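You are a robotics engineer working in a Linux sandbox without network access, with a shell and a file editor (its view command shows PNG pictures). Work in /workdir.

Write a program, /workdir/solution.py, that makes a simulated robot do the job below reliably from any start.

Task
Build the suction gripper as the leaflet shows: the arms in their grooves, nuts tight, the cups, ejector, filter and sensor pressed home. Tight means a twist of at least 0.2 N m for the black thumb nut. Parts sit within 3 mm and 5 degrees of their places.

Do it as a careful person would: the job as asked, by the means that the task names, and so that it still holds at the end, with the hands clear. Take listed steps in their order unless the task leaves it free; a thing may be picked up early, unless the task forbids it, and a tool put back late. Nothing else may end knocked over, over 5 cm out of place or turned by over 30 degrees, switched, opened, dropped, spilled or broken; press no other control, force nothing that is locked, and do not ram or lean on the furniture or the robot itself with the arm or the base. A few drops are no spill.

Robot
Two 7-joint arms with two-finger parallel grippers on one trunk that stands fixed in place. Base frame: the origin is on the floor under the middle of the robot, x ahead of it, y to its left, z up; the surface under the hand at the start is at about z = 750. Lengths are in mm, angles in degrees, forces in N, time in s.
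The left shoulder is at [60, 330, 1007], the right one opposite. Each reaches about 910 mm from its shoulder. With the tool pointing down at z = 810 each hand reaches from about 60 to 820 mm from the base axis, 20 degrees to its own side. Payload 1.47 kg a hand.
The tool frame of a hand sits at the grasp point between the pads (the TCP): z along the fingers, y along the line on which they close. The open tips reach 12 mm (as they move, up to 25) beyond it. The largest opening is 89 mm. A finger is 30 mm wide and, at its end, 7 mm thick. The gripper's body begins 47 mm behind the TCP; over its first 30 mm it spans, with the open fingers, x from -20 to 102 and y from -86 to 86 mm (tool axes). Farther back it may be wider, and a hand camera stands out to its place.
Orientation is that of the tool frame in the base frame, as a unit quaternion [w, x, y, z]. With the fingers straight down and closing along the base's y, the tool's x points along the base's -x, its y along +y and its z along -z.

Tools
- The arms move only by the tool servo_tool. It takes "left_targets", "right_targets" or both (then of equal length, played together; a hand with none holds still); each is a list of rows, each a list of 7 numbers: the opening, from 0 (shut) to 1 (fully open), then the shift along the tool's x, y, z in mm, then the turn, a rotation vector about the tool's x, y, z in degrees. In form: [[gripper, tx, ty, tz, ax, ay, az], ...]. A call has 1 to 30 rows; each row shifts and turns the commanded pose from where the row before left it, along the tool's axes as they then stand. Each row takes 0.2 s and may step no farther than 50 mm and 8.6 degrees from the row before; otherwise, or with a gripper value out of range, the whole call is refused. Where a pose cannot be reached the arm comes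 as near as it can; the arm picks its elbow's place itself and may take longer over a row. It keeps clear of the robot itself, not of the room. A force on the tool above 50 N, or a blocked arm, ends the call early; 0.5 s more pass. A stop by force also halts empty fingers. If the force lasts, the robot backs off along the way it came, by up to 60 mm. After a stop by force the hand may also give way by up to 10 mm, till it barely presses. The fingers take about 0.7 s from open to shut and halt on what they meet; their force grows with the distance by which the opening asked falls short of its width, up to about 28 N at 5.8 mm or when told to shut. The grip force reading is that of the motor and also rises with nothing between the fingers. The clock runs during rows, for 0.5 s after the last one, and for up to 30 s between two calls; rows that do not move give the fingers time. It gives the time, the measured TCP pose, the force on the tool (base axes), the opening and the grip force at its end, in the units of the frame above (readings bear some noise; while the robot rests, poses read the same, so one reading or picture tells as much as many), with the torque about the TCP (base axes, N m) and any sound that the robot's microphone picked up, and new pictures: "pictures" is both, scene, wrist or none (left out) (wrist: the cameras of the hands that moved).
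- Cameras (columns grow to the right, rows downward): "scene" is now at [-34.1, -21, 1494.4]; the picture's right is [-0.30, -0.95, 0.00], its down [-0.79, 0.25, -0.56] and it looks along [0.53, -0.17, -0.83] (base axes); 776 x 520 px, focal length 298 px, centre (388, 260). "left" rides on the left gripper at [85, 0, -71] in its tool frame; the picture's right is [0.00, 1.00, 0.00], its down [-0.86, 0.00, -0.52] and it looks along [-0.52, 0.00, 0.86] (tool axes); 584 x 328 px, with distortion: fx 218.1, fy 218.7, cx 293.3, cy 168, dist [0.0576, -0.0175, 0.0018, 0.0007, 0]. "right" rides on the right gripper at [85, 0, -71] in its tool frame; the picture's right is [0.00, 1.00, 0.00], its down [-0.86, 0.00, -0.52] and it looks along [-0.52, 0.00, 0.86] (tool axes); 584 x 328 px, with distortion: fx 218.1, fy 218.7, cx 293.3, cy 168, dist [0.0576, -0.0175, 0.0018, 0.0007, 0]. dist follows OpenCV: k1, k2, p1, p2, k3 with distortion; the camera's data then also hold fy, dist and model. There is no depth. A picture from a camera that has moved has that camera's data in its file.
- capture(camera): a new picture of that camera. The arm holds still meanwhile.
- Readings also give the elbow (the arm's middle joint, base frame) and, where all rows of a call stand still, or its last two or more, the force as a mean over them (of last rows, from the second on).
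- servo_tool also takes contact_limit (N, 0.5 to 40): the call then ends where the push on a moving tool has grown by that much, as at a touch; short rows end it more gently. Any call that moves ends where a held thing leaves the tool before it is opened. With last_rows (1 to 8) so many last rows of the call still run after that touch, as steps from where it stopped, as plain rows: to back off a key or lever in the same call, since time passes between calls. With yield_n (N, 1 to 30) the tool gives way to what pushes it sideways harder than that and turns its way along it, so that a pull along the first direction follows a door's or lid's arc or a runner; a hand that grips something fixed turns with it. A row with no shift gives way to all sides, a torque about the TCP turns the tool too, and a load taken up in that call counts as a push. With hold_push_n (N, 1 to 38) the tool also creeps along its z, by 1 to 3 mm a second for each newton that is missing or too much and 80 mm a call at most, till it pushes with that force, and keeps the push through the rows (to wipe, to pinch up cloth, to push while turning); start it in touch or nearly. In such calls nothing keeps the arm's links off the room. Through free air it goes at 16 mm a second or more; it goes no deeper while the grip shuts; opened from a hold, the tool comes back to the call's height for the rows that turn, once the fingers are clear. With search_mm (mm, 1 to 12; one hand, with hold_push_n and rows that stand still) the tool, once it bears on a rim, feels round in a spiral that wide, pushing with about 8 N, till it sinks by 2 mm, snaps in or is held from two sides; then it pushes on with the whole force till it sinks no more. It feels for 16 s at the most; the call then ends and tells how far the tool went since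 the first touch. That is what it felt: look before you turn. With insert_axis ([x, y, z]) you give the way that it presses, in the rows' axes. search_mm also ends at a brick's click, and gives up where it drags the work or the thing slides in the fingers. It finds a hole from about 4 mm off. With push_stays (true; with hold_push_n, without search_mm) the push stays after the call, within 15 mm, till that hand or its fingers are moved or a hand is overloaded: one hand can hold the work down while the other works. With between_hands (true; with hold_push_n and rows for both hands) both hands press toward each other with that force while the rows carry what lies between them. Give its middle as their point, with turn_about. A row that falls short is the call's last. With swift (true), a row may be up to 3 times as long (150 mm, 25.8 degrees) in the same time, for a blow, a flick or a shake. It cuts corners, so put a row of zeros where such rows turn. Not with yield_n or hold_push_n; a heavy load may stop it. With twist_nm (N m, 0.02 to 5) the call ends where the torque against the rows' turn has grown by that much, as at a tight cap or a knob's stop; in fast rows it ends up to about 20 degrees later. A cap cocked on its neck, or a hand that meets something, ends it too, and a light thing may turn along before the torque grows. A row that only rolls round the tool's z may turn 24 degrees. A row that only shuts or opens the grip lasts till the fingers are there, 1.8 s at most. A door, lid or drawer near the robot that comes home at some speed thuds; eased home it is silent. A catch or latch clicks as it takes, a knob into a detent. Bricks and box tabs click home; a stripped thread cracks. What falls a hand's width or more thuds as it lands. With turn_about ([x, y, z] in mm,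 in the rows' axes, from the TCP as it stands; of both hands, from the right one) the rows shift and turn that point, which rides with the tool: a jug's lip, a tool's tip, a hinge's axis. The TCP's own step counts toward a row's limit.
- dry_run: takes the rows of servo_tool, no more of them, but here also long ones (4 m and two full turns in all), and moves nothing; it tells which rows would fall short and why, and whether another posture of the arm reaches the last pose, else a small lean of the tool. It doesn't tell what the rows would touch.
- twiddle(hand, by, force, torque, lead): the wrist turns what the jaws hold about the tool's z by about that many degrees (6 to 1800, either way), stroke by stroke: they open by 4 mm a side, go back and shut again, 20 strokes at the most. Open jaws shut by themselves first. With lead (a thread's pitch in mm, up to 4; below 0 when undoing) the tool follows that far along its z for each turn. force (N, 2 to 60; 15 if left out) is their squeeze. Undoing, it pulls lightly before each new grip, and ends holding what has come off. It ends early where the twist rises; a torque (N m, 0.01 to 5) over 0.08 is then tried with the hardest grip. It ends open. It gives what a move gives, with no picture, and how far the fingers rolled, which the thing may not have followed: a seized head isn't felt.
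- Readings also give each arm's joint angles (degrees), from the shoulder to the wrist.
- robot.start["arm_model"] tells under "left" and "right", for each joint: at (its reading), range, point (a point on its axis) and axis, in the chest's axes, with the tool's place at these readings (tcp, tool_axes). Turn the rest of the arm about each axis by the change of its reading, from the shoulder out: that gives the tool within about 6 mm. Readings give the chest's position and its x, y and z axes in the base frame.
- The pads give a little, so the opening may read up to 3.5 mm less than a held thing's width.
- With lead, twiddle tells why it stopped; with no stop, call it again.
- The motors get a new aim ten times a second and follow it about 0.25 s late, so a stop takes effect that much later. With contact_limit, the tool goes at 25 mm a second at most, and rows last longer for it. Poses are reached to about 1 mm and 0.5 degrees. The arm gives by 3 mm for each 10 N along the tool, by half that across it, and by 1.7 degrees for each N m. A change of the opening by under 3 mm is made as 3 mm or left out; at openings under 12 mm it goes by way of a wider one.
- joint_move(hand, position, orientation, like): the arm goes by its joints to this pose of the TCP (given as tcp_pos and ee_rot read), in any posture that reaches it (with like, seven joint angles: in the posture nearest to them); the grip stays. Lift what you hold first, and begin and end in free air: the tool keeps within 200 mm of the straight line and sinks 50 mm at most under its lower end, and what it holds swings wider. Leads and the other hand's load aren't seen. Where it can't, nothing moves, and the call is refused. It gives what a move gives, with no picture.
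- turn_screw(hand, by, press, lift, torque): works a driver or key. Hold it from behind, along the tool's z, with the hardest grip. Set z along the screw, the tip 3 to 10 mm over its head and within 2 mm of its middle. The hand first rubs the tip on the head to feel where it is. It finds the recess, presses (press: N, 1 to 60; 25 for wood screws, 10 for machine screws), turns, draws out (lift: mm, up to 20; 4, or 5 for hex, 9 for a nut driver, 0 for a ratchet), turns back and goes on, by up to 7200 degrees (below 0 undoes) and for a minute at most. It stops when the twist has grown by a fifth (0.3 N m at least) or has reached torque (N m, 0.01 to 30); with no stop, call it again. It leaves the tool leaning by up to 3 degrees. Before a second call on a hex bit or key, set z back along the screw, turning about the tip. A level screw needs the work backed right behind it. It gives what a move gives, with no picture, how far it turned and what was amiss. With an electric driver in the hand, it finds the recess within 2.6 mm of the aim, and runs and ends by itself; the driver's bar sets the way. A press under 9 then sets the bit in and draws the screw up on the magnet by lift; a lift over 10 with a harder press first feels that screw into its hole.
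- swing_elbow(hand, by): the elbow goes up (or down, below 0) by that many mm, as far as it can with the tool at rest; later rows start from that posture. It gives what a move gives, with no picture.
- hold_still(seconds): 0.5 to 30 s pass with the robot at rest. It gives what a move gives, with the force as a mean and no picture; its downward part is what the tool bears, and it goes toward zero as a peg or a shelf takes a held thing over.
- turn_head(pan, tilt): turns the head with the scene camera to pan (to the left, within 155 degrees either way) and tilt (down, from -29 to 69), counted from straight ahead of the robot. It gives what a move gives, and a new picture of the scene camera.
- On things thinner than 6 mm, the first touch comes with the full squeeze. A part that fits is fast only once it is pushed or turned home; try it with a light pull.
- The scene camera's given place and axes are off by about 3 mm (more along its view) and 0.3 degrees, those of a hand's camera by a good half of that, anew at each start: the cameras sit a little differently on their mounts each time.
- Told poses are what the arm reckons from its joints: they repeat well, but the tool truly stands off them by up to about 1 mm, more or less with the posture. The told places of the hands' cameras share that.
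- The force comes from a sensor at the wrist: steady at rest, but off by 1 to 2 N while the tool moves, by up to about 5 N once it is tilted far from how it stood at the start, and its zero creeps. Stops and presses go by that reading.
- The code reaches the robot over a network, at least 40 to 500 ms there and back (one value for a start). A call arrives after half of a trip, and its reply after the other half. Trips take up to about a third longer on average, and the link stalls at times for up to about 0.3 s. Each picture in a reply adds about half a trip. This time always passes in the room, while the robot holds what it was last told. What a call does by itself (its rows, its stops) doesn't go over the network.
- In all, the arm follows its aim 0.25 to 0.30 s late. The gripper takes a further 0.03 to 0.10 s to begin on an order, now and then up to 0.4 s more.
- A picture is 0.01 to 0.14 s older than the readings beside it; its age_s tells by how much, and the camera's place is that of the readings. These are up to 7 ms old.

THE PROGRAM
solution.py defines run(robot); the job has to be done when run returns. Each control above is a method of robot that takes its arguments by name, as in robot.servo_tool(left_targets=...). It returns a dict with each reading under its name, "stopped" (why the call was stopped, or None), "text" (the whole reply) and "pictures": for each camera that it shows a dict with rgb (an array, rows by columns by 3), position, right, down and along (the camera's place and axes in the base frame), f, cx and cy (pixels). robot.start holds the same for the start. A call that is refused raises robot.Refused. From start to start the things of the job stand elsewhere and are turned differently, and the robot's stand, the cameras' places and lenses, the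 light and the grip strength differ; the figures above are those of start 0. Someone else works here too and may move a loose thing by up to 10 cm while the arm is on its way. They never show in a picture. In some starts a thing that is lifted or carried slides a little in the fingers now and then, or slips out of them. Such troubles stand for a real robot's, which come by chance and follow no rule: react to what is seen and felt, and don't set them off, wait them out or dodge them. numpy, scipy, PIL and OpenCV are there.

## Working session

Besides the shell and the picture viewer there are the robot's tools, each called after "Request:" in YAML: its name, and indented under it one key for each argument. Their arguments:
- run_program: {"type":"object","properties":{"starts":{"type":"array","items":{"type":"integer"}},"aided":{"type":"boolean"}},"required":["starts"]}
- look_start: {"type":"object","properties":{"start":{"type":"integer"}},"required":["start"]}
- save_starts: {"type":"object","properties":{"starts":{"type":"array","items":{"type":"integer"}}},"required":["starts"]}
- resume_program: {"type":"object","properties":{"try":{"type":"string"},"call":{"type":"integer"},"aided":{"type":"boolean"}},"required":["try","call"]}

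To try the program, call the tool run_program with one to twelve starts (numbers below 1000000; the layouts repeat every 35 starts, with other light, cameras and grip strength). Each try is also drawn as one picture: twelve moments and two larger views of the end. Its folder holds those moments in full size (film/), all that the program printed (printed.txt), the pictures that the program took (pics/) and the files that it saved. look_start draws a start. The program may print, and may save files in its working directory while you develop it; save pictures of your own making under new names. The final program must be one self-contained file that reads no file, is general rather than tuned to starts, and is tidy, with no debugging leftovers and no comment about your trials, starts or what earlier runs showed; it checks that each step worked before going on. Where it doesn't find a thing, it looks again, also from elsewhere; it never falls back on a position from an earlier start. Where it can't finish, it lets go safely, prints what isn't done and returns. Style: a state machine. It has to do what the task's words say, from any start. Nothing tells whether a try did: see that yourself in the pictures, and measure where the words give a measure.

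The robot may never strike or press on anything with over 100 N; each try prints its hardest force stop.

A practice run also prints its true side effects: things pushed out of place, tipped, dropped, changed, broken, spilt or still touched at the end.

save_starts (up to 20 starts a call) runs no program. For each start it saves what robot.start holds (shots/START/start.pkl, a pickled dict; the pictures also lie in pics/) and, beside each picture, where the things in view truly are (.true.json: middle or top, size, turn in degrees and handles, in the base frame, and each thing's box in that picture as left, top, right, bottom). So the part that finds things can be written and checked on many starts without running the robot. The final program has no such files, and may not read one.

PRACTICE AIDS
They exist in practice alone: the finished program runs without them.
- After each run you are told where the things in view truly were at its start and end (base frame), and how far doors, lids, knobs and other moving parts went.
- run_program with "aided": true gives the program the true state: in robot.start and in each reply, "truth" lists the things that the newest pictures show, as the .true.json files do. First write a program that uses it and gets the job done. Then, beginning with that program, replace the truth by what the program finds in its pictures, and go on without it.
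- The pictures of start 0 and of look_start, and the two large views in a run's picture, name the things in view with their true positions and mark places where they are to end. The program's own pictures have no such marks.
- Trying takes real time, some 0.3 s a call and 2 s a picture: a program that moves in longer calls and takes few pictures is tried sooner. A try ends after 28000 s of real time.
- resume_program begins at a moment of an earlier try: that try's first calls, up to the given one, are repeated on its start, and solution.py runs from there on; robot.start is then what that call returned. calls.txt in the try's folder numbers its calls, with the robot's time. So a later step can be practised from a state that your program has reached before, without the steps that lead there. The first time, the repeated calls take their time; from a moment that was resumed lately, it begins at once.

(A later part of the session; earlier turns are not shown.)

Request:
run_program:
  starts: [25,33,67,2,10,7,12,19,21,28,29,31]
  aided: true

```text
start 25: the program ran to its end; ended at 2052 s after 880 calls; force stops 0; side effects: none; picture: runs/017_start25/film.png
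truly, at the start (base frame, mm): long silver arm middle [633.0, 319.0, 783.0], turned -118.0 degrees; short black arm middle [620.0, 233.0, 788.0], turned -86.0 degrees; long silver arm middle [655.0, 176.0, 788.0], turned -90.0 degrees; black thumb nut middle [485.0, 162.0, 767.0], turned -121.0 degrees; blue bellows cup middle [631.0, -192.0, 774.0], turned -43.0 degrees; blue bellows cup middle [762.0, -96.0, 774.0], turned 44.0 degrees; black thumb nut middle [389.0, -16.0, 759.0], turned 85.0 degrees; orange flat cup middle [731.0, -290.0, 770.0], turned -124.0 degrees; orange flat cup middle [601.0, -314.0, 770.0], turned -133.0 degrees; black thumb nut middle [417.0, 111.0, 759.0], turned 28.0 degrees; blue bellows cup middle [789.0, -314.0, 766.0], turned -13.0 degrees; blue bellows cup middle [673.0, -299.0, 774.0], turned -150.0 degrees; red ejector middle [855.0, -252.0, 759.0], turned -7.0 degrees; white filter middle [515.0, -37.0, 769.0], turned 71.0 degrees; green vacuum sensor middle [524.0, -387.0, 770.0], turned -131.0 degrees; white antistatic t-shirt middle [598.0, -521.0, 793.0], its own corners (two of the hem, then the upper outer ends) [[473.0, -527.0, 759.0], [618.0, -504.0, 752.0], [501.0, -626.0, 753.0], [516.0, -458.0, 751.0]], the middle of its top edge [725.0, -549.0, 763.0], 13% lying open
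truly, at the end (base frame, mm): long silver arm middle [639.0, 92.0, 847.0], turned 90.0 degrees; short black arm middle [640.0, -20.0, 847.0], turned -90.0 degrees; long silver arm middle [639.0, -132.0, 847.0], turned 90.0 degrees; black thumb nut middle [640.0, 92.0, 848.0], turned -144.0 degrees; blue bellows cup middle [718.0, 93.0, 877.0], turned -66.0 degrees; blue bellows cup middle [717.0, -132.0, 877.0], turned -94.0 degrees; black thumb nut middle [640.0, -20.0, 848.0], turned 57.0 degrees; orange flat cup middle [690.0, -20.0, 874.0], turned -118.0 degrees; orange flat cup middle [590.0, -21.0, 873.0], turned -137.0 degrees; black thumb nut middle [640.0, -132.0, 848.0], turned -3.0 degrees; blue bellows cup middle [562.0, -132.0, 877.0], turned -3.0 degrees; blue bellows cup middle [561.0, 92.0, 877.0], turned -149.0 degrees; red ejector middle [666.0, 36.0, 849.0], turned 23.0 degrees; white filter middle [614.0, 36.0, 848.0], turned -105.0 degrees; green vacuum sensor middle [640.0, -76.0, 843.0], turned -27.0 degrees; white antistatic t-shirt middle [598.0, -521.0, 793.0], its own corners (two of the hem, then the upper outer ends) [[473.0, -527.0, 759.0], [618.0, -504.0, 752.0], [501.0, -626.0, 753.0], [516.0, -458.0, 751.0]], the middle of its top edge [725.0, -549.0, 763.0], 13% lying open
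the thumb nut is not in the fingers.
The filter is not where it was.
The filter is not in its place.
the left hand was held back.
the left hand was held back.
the left hand was held back.
The gripper is built.

start 33: the program ran to its end; ended at 1703 s after 774 calls; force stops 0; side effects: none; picture: runs/017_start33/film.png
truly, at the start (base frame, mm): long silver arm middle [663.0, 269.0, 786.0], turned -100.0 degrees; short black arm middle [655.0, 188.0, 788.0], turned -90.0 degrees; long silver arm middle [645.0, 72.0, 768.0], turned 94.0 degrees; black thumb nut middle [430.0, 108.0, 759.0], turned -47.0 degrees; blue bellows cup middle [816.0, -105.0, 771.0], turned -168.0 degrees; blue bellows cup middle [789.0, -267.0, 766.0], turned -51.0 degrees; black thumb nut middle [525.0, -62.0, 767.0], turned 91.0 degrees; orange flat cup middle [657.0, -431.0, 770.0], turned -115.0 degrees; orange flat cup middle [694.0, -340.0, 770.0], turned 85.0 degrees; black thumb nut middle [365.0, 146.0, 759.0], turned -144.0 degrees; blue bellows cup middle [748.0, -327.0, 774.0], turned 128.0 degrees; blue bellows cup middle [602.0, -369.0, 774.0], turned 29.0 degrees; red ejector middle [546.0, -147.0, 767.0], turned -26.0 degrees; white filter middle [505.0, -172.0, 769.0], turned 109.0 degrees; green vacuum sensor middle [506.0, -426.0, 770.0], turned -172.0 degrees; gripper body middle [640.0, -70.0, 805.0], turned -90.0 degrees
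truly, at the end (base frame, mm): long silver arm middle [640.0, 42.0, 847.0], turned -89.0 degrees; short black arm middle [640.0, -70.0, 847.0], turned -90.0 degrees; long silver arm middle [640.0, -182.0, 847.0], turned 91.0 degrees; black thumb nut middle [640.0, -182.0, 848.0], turned -67.0 degrees; blue bellows cup middle [718.0, 43.0, 877.0], turned -177.0 degrees; blue bellows cup middle [562.0, 42.0, 877.0], turned -47.0 degrees; black thumb nut middle [640.0, -70.0, 848.0], turned 72.0 degrees; orange flat cup middle [590.0, -70.0, 874.0], turned -121.0 degrees; orange flat cup middle [690.0, -70.0, 873.0], turned 85.0 degrees; black thumb nut middle [640.0, 42.0, 848.0], turned -171.0 degrees; blue bellows cup middle [718.0, -181.0, 877.0], turned 122.0 degrees; blue bellows cup middle [562.0, -183.0, 878.0], turned 28.0 degrees; red ejector middle [666.0, -14.0, 849.0], turned -171.0 degrees; white filter middle [614.0, -14.0, 848.0], turned 109.0 degrees; green vacuum sensor middle [640.0, -126.0, 843.0], turned 103.0 degrees; white antistatic t-shirt middle [598.0, -571.0, 793.0], its own corners (two of the hem, then the upper outer ends) [[473.0, -577.0, 759.0], [618.0, -554.0, 752.0], [501.0, -676.0, 753.0], [516.0, -508.0, 751.0]], the middle of its top edge [725.0, -599.0, 763.0], 13% lying open
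the long arm is not in the fingers.
The gripper is built.

start 67: the program ran to its end; ended at 1062 s after 491 calls; force stops 0; side effects: none; picture: runs/017_start67/film.png
truly, at the start (base frame, mm): long silver arm middle [671.0, 238.0, 780.0], turned -80.0 degrees; short black arm middle [674.0, 88.0, 768.0], turned 95.0 degrees; long silver arm middle [729.0, 48.0, 780.0], turned -84.0 degrees; black thumb nut middle [495.0, -6.0, 767.0], turned -166.0 degrees; blue bellows cup middle [798.0, -351.0, 766.0], turned -32.0 degrees; blue bellows cup middle [783.0, -145.0, 766.0], turned -178.0 degrees; black thumb nut middle [457.0, 128.0, 767.0], turned 134.0 degrees; orange flat cup middle [650.0, -399.0, 770.0], turned 155.0 degrees; orange flat cup middle [771.0, -507.0, 762.0], turned -91.0 degrees; black thumb nut middle [491.0, -58.0, 767.0], turned 39.0 degrees; blue bellows cup middle [576.0, -475.0, 774.0], turned -96.0 degrees; blue bellows cup middle [648.0, -474.0, 774.0], turned -58.0 degrees; red ejector middle [726.0, -169.0, 767.0], turned 178.0 degrees; white filter middle [416.0, -260.0, 761.0], turned 43.0 degrees; green vacuum sensor middle [458.0, -511.0, 767.0], turned -109.0 degrees; gripper body middle [640.0, -120.0, 805.0], turned -90.0 degrees
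truly, at the end (base frame, mm): long silver arm middle [640.0, -232.0, 847.0], turned -90.0 degrees; short black arm middle [572.0, -152.0, 815.0], turned 109.0 degrees; long silver arm middle [640.0, -8.0, 847.0], turned -90.0 degrees; black thumb nut middle [495.0, -6.0, 767.0], turned -166.0 degrees; blue bellows cup middle [798.0, -351.0, 766.0], turned -32.0 degrees; blue bellows cup middle [783.0, -145.0, 766.0], turned -178.0 degrees; black thumb nut middle [457.0, 128.0, 767.0], turned 134.0 degrees; orange flat cup middle [650.0, -399.0, 770.0], turned 155.0 degrees; orange flat cup middle [771.0, -507.0, 762.0], turned -91.0 degrees; black thumb nut middle [491.0, -58.0, 767.0], turned 40.0 degrees; blue bellows cup middle [576.0, -475.0, 774.0], turned -96.0 degrees; blue bellows cup middle [648.0, -474.0, 774.0], turned -58.0 degrees; red ejector middle [330.0, -351.0, 759.0], turned 179.0 degrees; white filter middle [416.0, -260.0, 761.0], turned 43.0 degrees; green vacuum sensor middle [458.0, -511.0, 767.0], turned -109.0 degrees; white antistatic t-shirt middle [598.0, -621.0, 793.0], its own corners (two of the hem, then the upper outer ends) [[473.0, -627.0, 759.0], [618.0, -604.0, 752.0], [501.0, -726.0, 753.0], [516.0, -558.0, 751.0]], the middle of its top edge [725.0, -649.0, 763.0], 13% lying open
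the left arm was stopped on its way: stopped (left hand): the held thing left the tool; the commanded pose is now the measured one.
the right arm was stopped on its way: stopped (right hand): the held thing left the tool; the commanded pose is now the measured one.
There is no way to take the short arm where it lies.
The short arm is not where it was.
There is no way to take the short arm where it lies.
The short arm is not where it was.
The short arm is not where it was.
There is no way to take the short arm where it lies.
There is no way to take the short arm where it lies.
The short arm is not where it was.
The short arm is not where it was.
The short arm is not where it was.
the body is not where it was.
Not done: middle arm, left nut, right nut, middle nut, far cup of the left arm, near cup of the left arm, far cup of the right arm, near cup of the right arm, far cup of the middle arm, near cup of the middle arm, ejector, filter, sensor.

start 2: the program ran to its end; ended at 1513 s after 693 calls; force stops 0; side effects: none; picture: runs/017_start2/film.png
truly, at the start (base frame, mm): long silver arm middle [620.0, 176.0, 783.0], turned -118.0 degrees; short black arm middle [655.0, 88.0, 788.0], turned -90.0 degrees; long silver arm middle [630.0, 8.0, 787.0], turned 79.0 degrees; black thumb nut middle [491.0, -107.0, 767.0], turned 125.0 degrees; blue bellows cup middle [760.0, -334.0, 774.0], turned 103.0 degrees; blue bellows cup middle [591.0, -347.0, 774.0], turned -85.0 degrees; black thumb nut middle [432.0, -217.0, 759.0], turned -40.0 degrees; orange flat cup middle [692.0, -468.0, 770.0], turned 134.0 degrees; orange flat cup middle [599.0, -522.0, 770.0], turned -73.0 degrees; black thumb nut middle [484.0, -6.0, 767.0], turned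 -173.0 degrees; blue bellows cup middle [749.0, -512.0, 774.0], turned -81.0 degrees; blue bellows cup middle [584.0, -421.0, 774.0], turned -67.0 degrees; red ejector middle [751.0, -389.0, 767.0], turned 77.0 degrees; white filter middle [495.0, -378.0, 769.0], turned -163.0 degrees; green vacuum sensor middle [519.0, -305.0, 770.0], turned -16.0 degrees; gripper body middle [640.0, -170.0, 805.0], turned -90.0 degrees
truly, at the end (base frame, mm): long silver arm middle [641.0, -58.0, 847.0], turned -90.0 degrees; short black arm middle [639.0, -170.0, 847.0], turned -90.0 degrees; long silver arm middle [641.0, -282.0, 847.0], turned 90.0 degrees; black thumb nut middle [640.0, -282.0, 848.0], turned 95.0 degrees; blue bellows cup middle [719.0, -58.0, 877.0], turned 95.0 degrees; blue bellows cup middle [563.0, -59.0, 877.0], turned -85.0 degrees; black thumb nut middle [640.0, -170.0, 848.0], turned -67.0 degrees; orange flat cup middle [689.0, -170.0, 873.0], turned 135.0 degrees; orange flat cup middle [589.0, -170.0, 873.0], turned -80.0 degrees; black thumb nut middle [640.0, -58.0, 848.0], turned 163.0 degrees; blue bellows cup middle [563.0, -283.0, 877.0], turned -75.0 degrees; blue bellows cup middle [719.0, -282.0, 877.0], turned -154.0 degrees; red ejector middle [666.0, -114.0, 849.0], turned -142.0 degrees; white filter middle [614.0, -114.0, 848.0], turned 141.0 degrees; green vacuum sensor middle [640.0, -226.0, 843.0], turned -84.0 degrees; white antistatic t-shirt middle [598.0, -671.0, 793.0], its own corners (two of the hem, then the upper outer ends) [[473.0, -677.0, 759.0], [618.0, -654.0, 752.0], [501.0, -776.0, 753.0], [516.0, -608.0, 751.0]], the middle of its top edge [725.0, -699.0, 763.0], 13% lying open
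the blue cup is not in the fingers.
The gripper is built.

start 10: the program ran to its end; ended at 2295 s after 955 calls; force stops 0; side effects: none; picture: runs/017_start10/film.png
truly, at the start (base frame, mm): long silver arm middle [723.0, 297.0, 780.0], turned -84.0 degrees; short black arm middle [693.0, 224.0, 782.0], turned -67.0 degrees; long silver arm middle [789.0, -120.0, 772.0], turned 1.0 degrees; black thumb nut middle [526.0, 71.0, 767.0], turned 57.0 degrees; blue bellows cup middle [763.0, -253.0, 774.0], turned 43.0 degrees; blue bellows cup middle [624.0, -254.0, 774.0], turned 165.0 degrees; black thumb nut middle [455.0, -72.0, 767.0], turned -174.0 degrees; orange flat cup middle [582.0, -342.0, 770.0], turned 83.0 degrees; orange flat cup middle [655.0, -332.0, 770.0], turned -90.0 degrees; black thumb nut middle [533.0, 193.0, 767.0], turned 63.0 degrees; blue bellows cup middle [789.0, -350.0, 766.0], turned 43.0 degrees; blue bellows cup middle [667.0, -425.0, 774.0], turned 114.0 degrees; red ejector middle [551.0, -128.0, 767.0], turned 55.0 degrees; white filter middle [394.0, -377.0, 761.0], turned -139.0 degrees; green vacuum sensor middle [474.0, -221.0, 770.0], turned -64.0 degrees; gripper body middle [640.0, -70.0, 805.0], turned -90.0 degrees
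truly, at the end (base frame, mm): long silver arm middle [639.0, 39.0, 847.0], turned -90.0 degrees; short black arm middle [640.0, -73.0, 847.0], turned -90.0 degrees; long silver arm middle [639.0, -185.0, 847.0], turned -90.0 degrees; black thumb nut middle [639.0, -185.0, 848.0], turned 34.0 degrees; blue bellows cup middle [717.0, 39.0, 877.0], turned 28.0 degrees; blue bellows cup middle [561.0, 39.0, 877.0], turned 162.0 degrees; black thumb nut middle [639.0, -73.0, 848.0], turned 161.0 degrees; orange flat cup middle [590.0, -73.0, 873.0], turned 81.0 degrees; orange flat cup middle [690.0, -73.0, 874.0], turned -90.0 degrees; black thumb nut middle [639.0, 39.0, 848.0], turned 36.0 degrees; blue bellows cup middle [717.0, -186.0, 877.0], turned 45.0 degrees; blue bellows cup middle [561.0, -184.0, 877.0], turned 116.0 degrees; red ejector middle [666.0, -17.0, 849.0], turned 137.0 degrees; white filter middle [398.0, 0.0, 771.0], turned 108.0 degrees; green vacuum sensor middle [474.0, -221.0, 770.0], turned -64.0 degrees; white antistatic t-shirt middle [598.0, -571.0, 793.0], its own corners (two of the hem, then the upper outer ends) [[473.0, -577.0, 759.0], [618.0, -554.0, 752.0], [501.0, -676.0, 753.0], [516.0, -508.0, 751.0]], the middle of its top edge [725.0, -599.0, 763.0], 13% lying open
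The filter is not where it was.
The filter is not where it was.
the filter met nothing at its place.
the filter met nothing at its place.
The filter is not where it was.
There is no way to take the filter where it lies.
The filter is not where it was.
Not done: filter, sensor.

start 7: the program ran to its end; ended at 1743 s after 791 calls; force stops 0; side effects: none; picture: runs/017_start7/film.png
truly, at the start (base frame, mm): long silver arm middle [669.0, 299.0, 780.0], turned -88.0 degrees; short black arm middle [666.0, 241.0, 785.0], turned 101.0 degrees; long silver arm middle [711.0, 131.0, 788.0], turned 99.0 degrees; black thumb nut middle [457.0, 77.0, 767.0], turned -30.0 degrees; blue bellows cup middle [757.0, 35.0, 774.0], turned -141.0 degrees; blue bellows cup middle [748.0, -224.0, 774.0], turned -33.0 degrees; black thumb nut middle [452.0, -45.0, 767.0], turned 72.0 degrees; orange flat cup middle [680.0, -383.0, 770.0], turned 37.0 degrees; orange flat cup middle [801.0, -356.0, 762.0], turned 25.0 degrees; black thumb nut middle [433.0, 250.0, 763.0], turned 85.0 degrees; blue bellows cup middle [751.0, -436.0, 774.0], turned 71.0 degrees; blue bellows cup middle [617.0, -328.0, 774.0], turned -138.0 degrees; red ejector middle [590.0, -277.0, 767.0], turned 162.0 degrees; white filter middle [460.0, -401.0, 769.0], turned 148.0 degrees; green vacuum sensor middle [529.0, -117.0, 770.0], turned 29.0 degrees; folded white t-shirt middle [627.0, 484.0, 779.0], turned -89.0 degrees
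truly, at the end (base frame, mm): long silver arm middle [639.0, 42.0, 847.0], turned -90.0 degrees; short black arm middle [640.0, -71.0, 847.0], turned 90.0 degrees; long silver arm middle [639.0, -182.0, 847.0], turned 90.0 degrees; black thumb nut middle [640.0, -182.0, 848.0], turned -68.0 degrees; blue bellows cup middle [561.0, 42.0, 877.0], turned -150.0 degrees; blue bellows cup middle [717.0, 42.0, 877.0], turned -76.0 degrees; black thumb nut middle [640.0, -70.0, 848.0], turned 42.0 degrees; orange flat cup middle [690.0, -71.0, 874.0], turned 23.0 degrees; orange flat cup middle [719.0, -75.0, 770.0], turned -90.0 degrees; black thumb nut middle [640.0, 42.0, 848.0], turned -175.0 degrees; blue bellows cup middle [561.0, -182.0, 877.0], turned 69.0 degrees; blue bellows cup middle [717.0, -182.0, 877.0], turned -134.0 degrees; red ejector middle [591.0, -274.0, 767.0], turned 72.0 degrees; white filter middle [461.0, -400.0, 769.0], turned 57.0 degrees; green vacuum sensor middle [528.0, -115.0, 770.0], turned 119.0 degrees; white antistatic t-shirt middle [598.0, -571.0, 793.0], its own corners (two of the hem, then the upper outer ends) [[473.0, -577.0, 759.0], [618.0, -554.0, 752.0], [501.0, -676.0, 753.0], [516.0, -508.0, 751.0]], the middle of its top edge [725.0, -599.0, 763.0], 13% lying open
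the thumb nut is not in the fingers.
the orange cup did not go in.
The far cup of the middle arm is not in its place.
There is no way to take the orange cup where it lies.
There is no way to take the orange cup where it lies.
There is no way to take the orange cup where it lies.
There is no way to take the orange cup where it lies.
There is no way to take the orange cup where it lies.
There is no way to take the orange cup where it lies.
There is no way to take the orange cup where it lies.
There is no way to take the orange cup where it lies.
There is no way to take the orange cup where it lies.
There is no way to take the orange cup where it lies.
Not done: near cup of the middle arm, ejector, filter, sensor.

start 12: the program ran to its end; ended at 1651 s after 733 calls; force stops 0; side effects: none; picture: runs/017_start12/film.png
truly, at the start (base frame, mm): long silver arm middle [655.0, 300.0, 788.0], turned -90.0 degrees; short black arm middle [691.0, 228.0, 788.0], turned -92.0 degrees; long silver arm middle [655.0, 176.0, 788.0], turned -90.0 degrees; black thumb nut middle [310.0, 75.0, 759.0], turned -175.0 degrees; blue bellows cup middle [784.0, -126.0, 766.0], turned -39.0 degrees; blue bellows cup middle [739.0, -60.0, 774.0], turned 141.0 degrees; black thumb nut middle [484.0, 38.0, 767.0], turned 38.0 degrees; orange flat cup middle [673.0, -260.0, 770.0], turned 96.0 degrees; orange flat cup middle [597.0, -385.0, 770.0], turned -88.0 degrees; black thumb nut middle [435.0, 298.0, 763.0], turned 93.0 degrees; blue bellows cup middle [775.0, -408.0, 766.0], turned -53.0 degrees; blue bellows cup middle [821.0, -340.0, 766.0], turned -139.0 degrees; red ejector middle [579.0, -194.0, 767.0], turned 58.0 degrees; white filter middle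 [479.0, -421.0, 761.0], turned -70.0 degrees; green vacuum sensor middle [505.0, -180.0, 770.0], turned -18.0 degrees; gripper body middle [640.0, -20.0, 805.0], turned -90.0 degrees
truly, at the end (base frame, mm): long silver arm middle [639.0, 92.0, 847.0], turned -90.0 degrees; short black arm middle [640.0, -20.0, 847.0], turned -90.0 degrees; long silver arm middle [640.0, -132.0, 847.0], turned 90.0 degrees; black thumb nut middle [640.0, -132.0, 848.0], turned 157.0 degrees; blue bellows cup middle [717.0, 92.0, 877.0], turned 13.0 degrees; blue bellows cup middle [561.0, 92.0, 877.0], turned -108.0 degrees; black thumb nut middle [640.0, -20.0, 848.0], turned -3.0 degrees; orange flat cup middle [689.0, -20.0, 874.0], turned 101.0 degrees; orange flat cup middle [589.0, -20.0, 874.0], turned -76.0 degrees; black thumb nut middle [640.0, 92.0, 848.0], turned -27.0 degrees; blue bellows cup middle [562.0, -132.0, 877.0], turned -53.0 degrees; blue bellows cup middle [718.0, -132.0, 877.0], turned 26.0 degrees; red ejector middle [666.0, 36.0, 849.0], turned -156.0 degrees; white filter middle [614.0, 36.0, 847.0], turned -38.0 degrees; green vacuum sensor middle [640.0, -76.0, 843.0], turned -100.0 degrees; white antistatic t-shirt middle [598.0, -521.0, 793.0], its own corners (two of the hem, then the upper outer ends) [[473.0, -527.0, 759.0], [618.0, -504.0, 752.0], [501.0, -626.0, 753.0], [516.0, -458.0, 751.0]], the middle of its top edge [725.0, -549.0, 763.0], 13% lying open
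the left arm was stopped on its way: stopped (left hand): the held thing left the tool; the commanded pose is now the measured one.
The gripper is built.

start 19: the program ran to its end; ended at 1547 s after 667 calls; force stops 0; side effects: none; picture: runs/017_start19/film.png
truly, at the start (base frame, mm): long silver arm middle [632.0, 395.0, 780.0], turned -103.0 degrees; short black arm middle [674.0, 320.0, 780.0], turned 75.0 degrees; long silver arm middle [655.0, 226.0, 788.0], turned -90.0 degrees; black thumb nut middle [473.0, 287.0, 767.0], turned 49.0 degrees; blue bellows cup middle [754.0, -183.0, 774.0], turned -14.0 degrees; blue bellows cup middle [817.0, -74.0, 771.0], turned -118.0 degrees; black thumb nut middle [435.0, 181.0, 759.0], turned 42.0 degrees; orange flat cup middle [787.0, -264.0, 762.0], turned 98.0 degrees; orange flat cup middle [673.0, -215.0, 770.0], turned -104.0 degrees; black thumb nut middle [453.0, 120.0, 767.0], turned -61.0 degrees; blue bellows cup middle [557.0, -320.0, 774.0], turned 137.0 degrees; blue bellows cup middle [758.0, -355.0, 766.0], turned 71.0 degrees; red ejector middle [655.0, -152.0, 767.0], turned -39.0 degrees; white filter middle [336.0, -126.0, 761.0], turned 9.0 degrees; green vacuum sensor middle [458.0, -320.0, 770.0], turned -174.0 degrees; gripper body middle [640.0, 30.0, 805.0], turned -90.0 degrees
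truly, at the end (base frame, mm): long silver arm middle [640.0, 142.0, 847.0], turned -90.0 degrees; short black arm middle [640.0, 30.0, 847.0], turned 90.0 degrees; long silver arm middle [640.0, -82.0, 847.0], turned 90.0 degrees; black thumb nut middle [640.0, 142.0, 848.0], turned 22.0 degrees; blue bellows cup middle [718.0, 142.0, 877.0], turned 1.0 degrees; blue bellows cup middle [562.0, 141.0, 878.0], turned -41.0 degrees; black thumb nut middle [640.0, -82.0, 848.0], turned 27.0 degrees; orange flat cup middle [589.0, 30.0, 874.0], turned 104.0 degrees; orange flat cup middle [690.0, 30.0, 874.0], turned -100.0 degrees; black thumb nut middle [640.0, 30.0, 848.0], turned -91.0 degrees; blue bellows cup middle [718.0, -83.0, 877.0], turned 151.0 degrees; blue bellows cup middle [562.0, -82.0, 877.0], turned 70.0 degrees; red ejector middle [666.0, 86.0, 849.0], turned -158.0 degrees; white filter middle [614.0, 86.0, 848.0], turned 36.0 degrees; green vacuum sensor middle [640.0, -26.0, 843.0], turned -66.0 degrees; white antistatic t-shirt middle [598.0, -471.0, 793.0], its own corners (two of the hem, then the upper outer ends) [[473.0, -477.0, 759.0], [618.0, -454.0, 752.0], [501.0, -576.0, 753.0], [516.0, -408.0, 751.0]], the middle of its top edge [725.0, -499.0, 763.0], 13% lying open
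the thumb nut is not in the fingers.
The gripper is built.

start 21: the program ran to its end; ended at 2036 s after 787 calls; force stops 0; side effects: none; picture: runs/017_start21/film.png
truly, at the start (base frame, mm): long silver arm middle [616.0, 279.0, 784.0], turned 76.0 degrees; short black arm middle [655.0, 188.0, 788.0], turned -90.0 degrees; long silver arm middle [723.0, 119.0, 787.0], turned 104.0 degrees; black thumb nut middle [487.0, 109.0, 767.0], turned -112.0 degrees; blue bellows cup middle [795.0, -173.0, 766.0], turned 119.0 degrees; blue bellows cup middle [655.0, -270.0, 774.0], turned -90.0 degrees; black thumb nut middle [489.0, -58.0, 767.0], turned 26.0 degrees; orange flat cup middle [786.0, -312.0, 762.0], turned -114.0 degrees; orange flat cup middle [577.0, -367.0, 770.0], turned 21.0 degrees; black thumb nut middle [429.0, 69.0, 759.0], turned 75.0 degrees; blue bellows cup middle [827.0, -372.0, 766.0], turned -125.0 degrees; blue bellows cup middle [755.0, -462.0, 766.0], turned -65.0 degrees; red ejector middle [587.0, -242.0, 767.0], turned -26.0 degrees; white filter middle [454.0, -186.0, 768.0], turned -107.0 degrees; green vacuum sensor middle [463.0, -116.0, 770.0], turned 145.0 degrees; gripper body middle [640.0, -70.0, 805.0], turned -90.0 degrees
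truly, at the end (base frame, mm): long silver arm middle [639.0, 42.0, 847.0], turned 90.0 degrees; short black arm middle [640.0, -70.0, 847.0], turned -90.0 degrees; long silver arm middle [640.0, -182.0, 847.0], turned -90.0 degrees; black thumb nut middle [640.0, 42.0, 848.0], turned -145.0 degrees; blue bellows cup middle [561.0, 42.0, 877.0], turned -41.0 degrees; blue bellows cup middle [717.0, 42.0, 877.0], turned -101.0 degrees; black thumb nut middle [640.0, -70.0, 848.0], turned -1.0 degrees; orange flat cup middle [690.0, -70.0, 873.0], turned -67.0 degrees; orange flat cup middle [590.0, -71.0, 873.0], turned 19.0 degrees; black thumb nut middle [640.0, -182.0, 848.0], turned 54.0 degrees; blue bellows cup middle [718.0, -182.0, 877.0], turned -120.0 degrees; blue bellows cup middle [562.0, -182.0, 877.0], turned -54.0 degrees; red ejector middle [666.0, -14.0, 849.0], turned -172.0 degrees; white filter middle [614.0, -14.0, 848.0], turned 121.0 degrees; green vacuum sensor middle [640.0, -126.0, 843.0], turned -112.0 degrees; white antistatic t-shirt middle [598.0, -571.0, 793.0], its own corners (two of the hem, then the upper outer ends) [[473.0, -577.0, 759.0], [618.0, -554.0, 752.0], [501.0, -676.0, 753.0], [516.0, -508.0, 751.0]], the middle of its top edge [725.0, -599.0, 763.0], 13% lying open
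the right hand was held back.
The gripper is built.

start 28: the program ran to its end; ended at 1988 s after 806 calls; force stops 0; side effects: none; picture: runs/017_start28/film.png
truly, at the start (base frame, mm): long silver arm middle [630.0, 342.0, 783.0], turned 83.0 degrees; short black arm middle [598.0, 285.0, 788.0], turned -88.0 degrees; long silver arm middle [762.0, 152.0, 780.0], turned -6.0 degrees; black thumb nut middle [438.0, 87.0, 759.0], turned -93.0 degrees; blue bellows cup middle [787.0, -219.0, 766.0], turned -171.0 degrees; blue bellows cup middle [575.0, -236.0, 774.0], turned 76.0 degrees; black thumb nut middle [431.0, -5.0, 759.0], turned -21.0 degrees; orange flat cup middle [738.0, -283.0, 770.0], turned -152.0 degrees; orange flat cup middle [598.0, -294.0, 770.0], turned 37.0 degrees; black thumb nut middle [518.0, 223.0, 767.0], turned 68.0 degrees; blue bellows cup middle [727.0, -372.0, 774.0], turned -69.0 degrees; blue bellows cup middle [674.0, -362.0, 774.0], turned 82.0 degrees; red ejector middle [732.0, -73.0, 767.0], turned -78.0 degrees; white filter middle [490.0, -39.0, 769.0], turned -148.0 degrees; green vacuum sensor middle [536.0, -175.0, 770.0], turned -70.0 degrees; gripper body middle [640.0, -20.0, 805.0], turned -90.0 degrees
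truly, at the end (base frame, mm): long silver arm middle [640.0, 91.0, 847.0], turned -90.0 degrees; short black arm middle [640.0, -20.0, 847.0], turned -90.0 degrees; long silver arm middle [640.0, -132.0, 847.0], turned -90.0 degrees; black thumb nut middle [640.0, -132.0, 848.0], turned -119.0 degrees; blue bellows cup middle [718.0, 91.0, 877.0], turned -167.0 degrees; blue bellows cup middle [562.0, 91.0, 877.0], turned 78.0 degrees; black thumb nut middle [640.0, -20.0, 848.0], turned -59.0 degrees; orange flat cup middle [690.0, -20.0, 873.0], turned -149.0 degrees; orange flat cup middle [590.0, -21.0, 873.0], turned 43.0 degrees; black thumb nut middle [640.0, 92.0, 848.0], turned -115.0 degrees; blue bellows cup middle [561.0, -132.0, 877.0], turned -68.0 degrees; blue bellows cup middle [717.0, -132.0, 877.0], turned 81.0 degrees; red ejector middle [666.0, 36.0, 849.0], turned 150.0 degrees; white filter middle [614.0, 36.0, 848.0], turned -72.0 degrees; green vacuum sensor middle [640.0, -76.0, 843.0], turned 97.0 degrees; white antistatic t-shirt middle [598.0, -521.0, 793.0], its own corners (two of the hem, then the upper outer ends) [[473.0, -527.0, 759.0], [618.0, -504.0, 752.0], [501.0, -626.0, 753.0], [516.0, -458.0, 751.0]], the middle of its top edge [725.0, -549.0, 763.0], 13% lying open
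the left arm was stopped on its way: stopped (left hand): the held thing left the tool; the commanded pose is now the measured one.
the thumb nut is not in the fingers.
the left arm was stopped on its way: stopped (left hand): the held thing left the tool; the commanded pose is now the measured one.
the right arm was stopped on its way: stopped (right hand): the held thing left the tool; the commanded pose is now the measured one.
The gripper is built.

start 29: the program ran to its end; ended at 1926 s after 753 calls; force stops 0; side effects: none; picture: runs/017_start29/film.png
truly, at the start (base frame, mm): long silver arm middle [717.0, 286.0, 780.0], turned 84.0 degrees; short black arm middle [705.0, 188.0, 788.0], turned -90.0 degrees; long silver arm middle [705.0, 126.0, 788.0], turned -90.0 degrees; black thumb nut middle [592.0, 260.0, 767.0], turned 72.0 degrees; blue bellows cup middle [850.0, -99.0, 766.0], turned -20.0 degrees; blue bellows cup middle [867.0, -154.0, 771.0], turned -52.0 degrees; black thumb nut middle [457.0, -90.0, 759.0], turned 107.0 degrees; orange flat cup middle [654.0, -308.0, 770.0], turned -174.0 degrees; orange flat cup middle [842.0, -322.0, 762.0], turned -91.0 degrees; black thumb nut middle [529.0, -80.0, 767.0], turned 36.0 degrees; blue bellows cup middle [611.0, -424.0, 774.0], turned 47.0 degrees; blue bellows cup middle [684.0, -376.0, 774.0], turned 173.0 degrees; red ejector middle [760.0, -279.0, 767.0], turned -53.0 degrees; white filter middle [519.0, -255.0, 769.0], turned 143.0 degrees; green vacuum sensor middle [371.0, -169.0, 762.0], turned 10.0 degrees; white antistatic t-shirt middle [648.0, -571.0, 793.0], its own corners (two of the hem, then the upper outer ends) [[523.0, -577.0, 759.0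], [668.0, -554.0, 752.0], [551.0, -676.0, 753.0], [566.0, -508.0, 751.0]], the middle of its top edge [775.0, -599.0, 763.0], 13% lying open
truly, at the end (base frame, mm): long silver arm middle [689.0, 42.0, 847.0], turned 90.0 degrees; short black arm middle [689.0, -70.0, 847.0], turned -90.0 degrees; long silver arm middle [690.0, -182.0, 847.0], turned -90.0 degrees; black thumb nut middle [690.0, 42.0, 848.0], turned 51.0 degrees; blue bellows cup middle [767.0, 42.0, 877.0], turned -7.0 degrees; blue bellows cup middle [611.0, 42.0, 877.0], turned 100.0 degrees; black thumb nut middle [690.0, -70.0, 848.0], turned 71.0 degrees; orange flat cup middle [739.0, -70.0, 874.0], turned -169.0 degrees; orange flat cup middle [639.0, -70.0, 874.0], turned -91.0 degrees; black thumb nut middle [690.0, -182.0, 848.0], turned 9.0 degrees; blue bellows cup middle [613.0, -182.0, 877.0], turned 50.0 degrees; blue bellows cup middle [768.0, -181.0, 877.0], turned 176.0 degrees; red ejector middle [716.0, -14.0, 849.0], turned -116.0 degrees; white filter middle [664.0, -14.0, 847.0], turned 142.0 degrees; green vacuum sensor middle [690.0, -126.0, 843.0], turned 23.0 degrees
the thumb nut is not in the fingers.
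the right arm was stopped on its way: stopped (right hand): the held thing left the tool; the commanded pose is now the measured one.
The gripper is built.

start 31: the program ran to its end; ended at 1742 s after 781 calls; force stops 0; side effects: none; picture: runs/017_start31/film.png
truly, at the start (base frame, mm): long silver arm middle [591.0, 274.0, 772.0], turned 90.0 degrees; short black arm middle [700.0, 118.0, 788.0], turned -171.0 degrees; long silver arm middle [743.0, -202.0, 780.0], turned -3.0 degrees; black thumb nut middle [461.0, 161.0, 767.0], turned 37.0 degrees; blue bellows cup middle [798.0, -292.0, 766.0], turned -65.0 degrees; blue bellows cup middle [602.0, -323.0, 774.0], turned -70.0 degrees; black thumb nut middle [523.0, -116.0, 767.0], turned -100.0 degrees; orange flat cup middle [744.0, -377.0, 770.0], turned 25.0 degrees; orange flat cup middle [666.0, -425.0, 770.0], turned 65.0 degrees; black thumb nut middle [465.0, 83.0, 767.0], turned 129.0 degrees; blue bellows cup middle [790.0, -500.0, 766.0], turned 50.0 degrees; blue bellows cup middle [594.0, -415.0, 774.0], turned 176.0 degrees; red ejector middle [575.0, -280.0, 767.0], turned 11.0 degrees; white filter middle [485.0, -180.0, 769.0], turned -165.0 degrees; green vacuum sensor middle [521.0, -238.0, 770.0], turned 50.0 degrees; gripper body middle [640.0, -120.0, 805.0], turned -90.0 degrees
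truly, at the end (base frame, mm): long silver arm middle [640.0, -8.0, 847.0], turned -90.0 degrees; short black arm middle [639.0, -120.0, 847.0], turned -90.0 degrees; long silver arm middle [640.0, -232.0, 847.0], turned -90.0 degrees; black thumb nut middle [640.0, -8.0, 848.0], turned 15.0 degrees; blue bellows cup middle [718.0, -9.0, 877.0], turned -58.0 degrees; blue bellows cup middle [562.0, -8.0, 877.0], turned -76.0 degrees; black thumb nut middle [640.0, -120.0, 848.0], turned -28.0 degrees; orange flat cup middle [689.0, -120.0, 874.0], turned 21.0 degrees; orange flat cup middle [589.0, -120.0, 874.0], turned 66.0 degrees; black thumb nut middle [640.0, -232.0, 848.0], turned 101.0 degrees; blue bellows cup middle [562.0, -232.0, 877.0], turned 52.0 degrees; blue bellows cup middle [718.0, -232.0, 877.0], turned -175.0 degrees; red ejector middle [666.0, -64.0, 849.0], turned -156.0 degrees; white filter middle [614.0, -64.0, 848.0], turned 95.0 degrees; green vacuum sensor middle [640.0, -176.0, 843.0], turned -88.0 degrees; white antistatic t-shirt middle [598.0, -621.0, 793.0], its own corners (two of the hem, then the upper outer ends) [[473.0, -627.0, 759.0], [618.0, -604.0, 752.0], [501.0, -726.0, 753.0], [516.0, -558.0, 751.0]], the middle of its top edge [725.0, -649.0, 763.0], 13% lying open
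the fingers met something 5 mm short of the long arm.
the left arm was stopped on its way: stopped (left hand): the held thing left the tool; the commanded pose is now the measured one.
the right arm was stopped on its way: stopped (right hand): the held thing left the tool; the commanded pose is now the measured one.
joint_move was refused: it found no way there; nothing moved.
the left arm was stopped on its way: stopped (left hand): the held thing left the tool; the commanded pose is now the measured one.
The gripper is built.
```

```bash
cd /workdir; ls; ls src tmp; wc -l src/*.py
```

```text
data
pics
runs
shots
solution.py
src
src_014
start0
tmp
src:
a_geom.py
b_models.py
c_hands.py
colours.txt
d_vision.py
e_world.py
exlib.py
exlib2.py
f_plan.py
g_job.py
vis.py
z_debug.py
z_exp.py

tmp:
a.txt
a_geom_old.py
all.py
b.txt
bodies.pkl
bodyfit.pkl
build.py
close.py
colsamples.pkl
crop.py
dimfit.py
ev.py
ex1.py
ex2.py
ex3.py
ex4.py
ex5.py
ex6.py
ex7.py
f_black_nut.png
f_blue_cup.png
f_green_sensor.png
f_orange_cup.png
f_red_ejector.png
f_white_filter.png
g.png
g2.png
grid.py
gt.py
held.py
learn.py
lg.sh
looks.py
m0.png
m1.png
mats.py
mem.txt
mock.py
mock_exp.py
mont.py
mounts.py
o.png
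off.py
opt.txt
p1.txt
p2.txt
plan.py
rec.py
shots.py
show.py
sub.py
surv.py
t.py
t1.py
t10.py
t11.py
t12.py
t13.py
t14.py
t14_014_start13.pkl
t14_014_start34.pkl
t15.py
t16.py
t17.py
t2.py
t3.py
t4.py
t5.py
t6.py
t6_a.pkl
t6_b.pkl
t7.py
t8.py
t9.py
tab.py
truth0.pkl
unused.txt
z_exp_015.py
   262 src/a_geom.py
   124 src/b_models.py
   204 src/c_hands.py
   308 src/d_vision.py
   509 src/e_world.py
   101 src/exlib.py
    42 src/exlib2.py
   444 src/f_plan.py
   534 src/g_job.py
    36 src/vis.py
    81 src/z_debug.py
    57 src/z_exp.py
  2702 total
```

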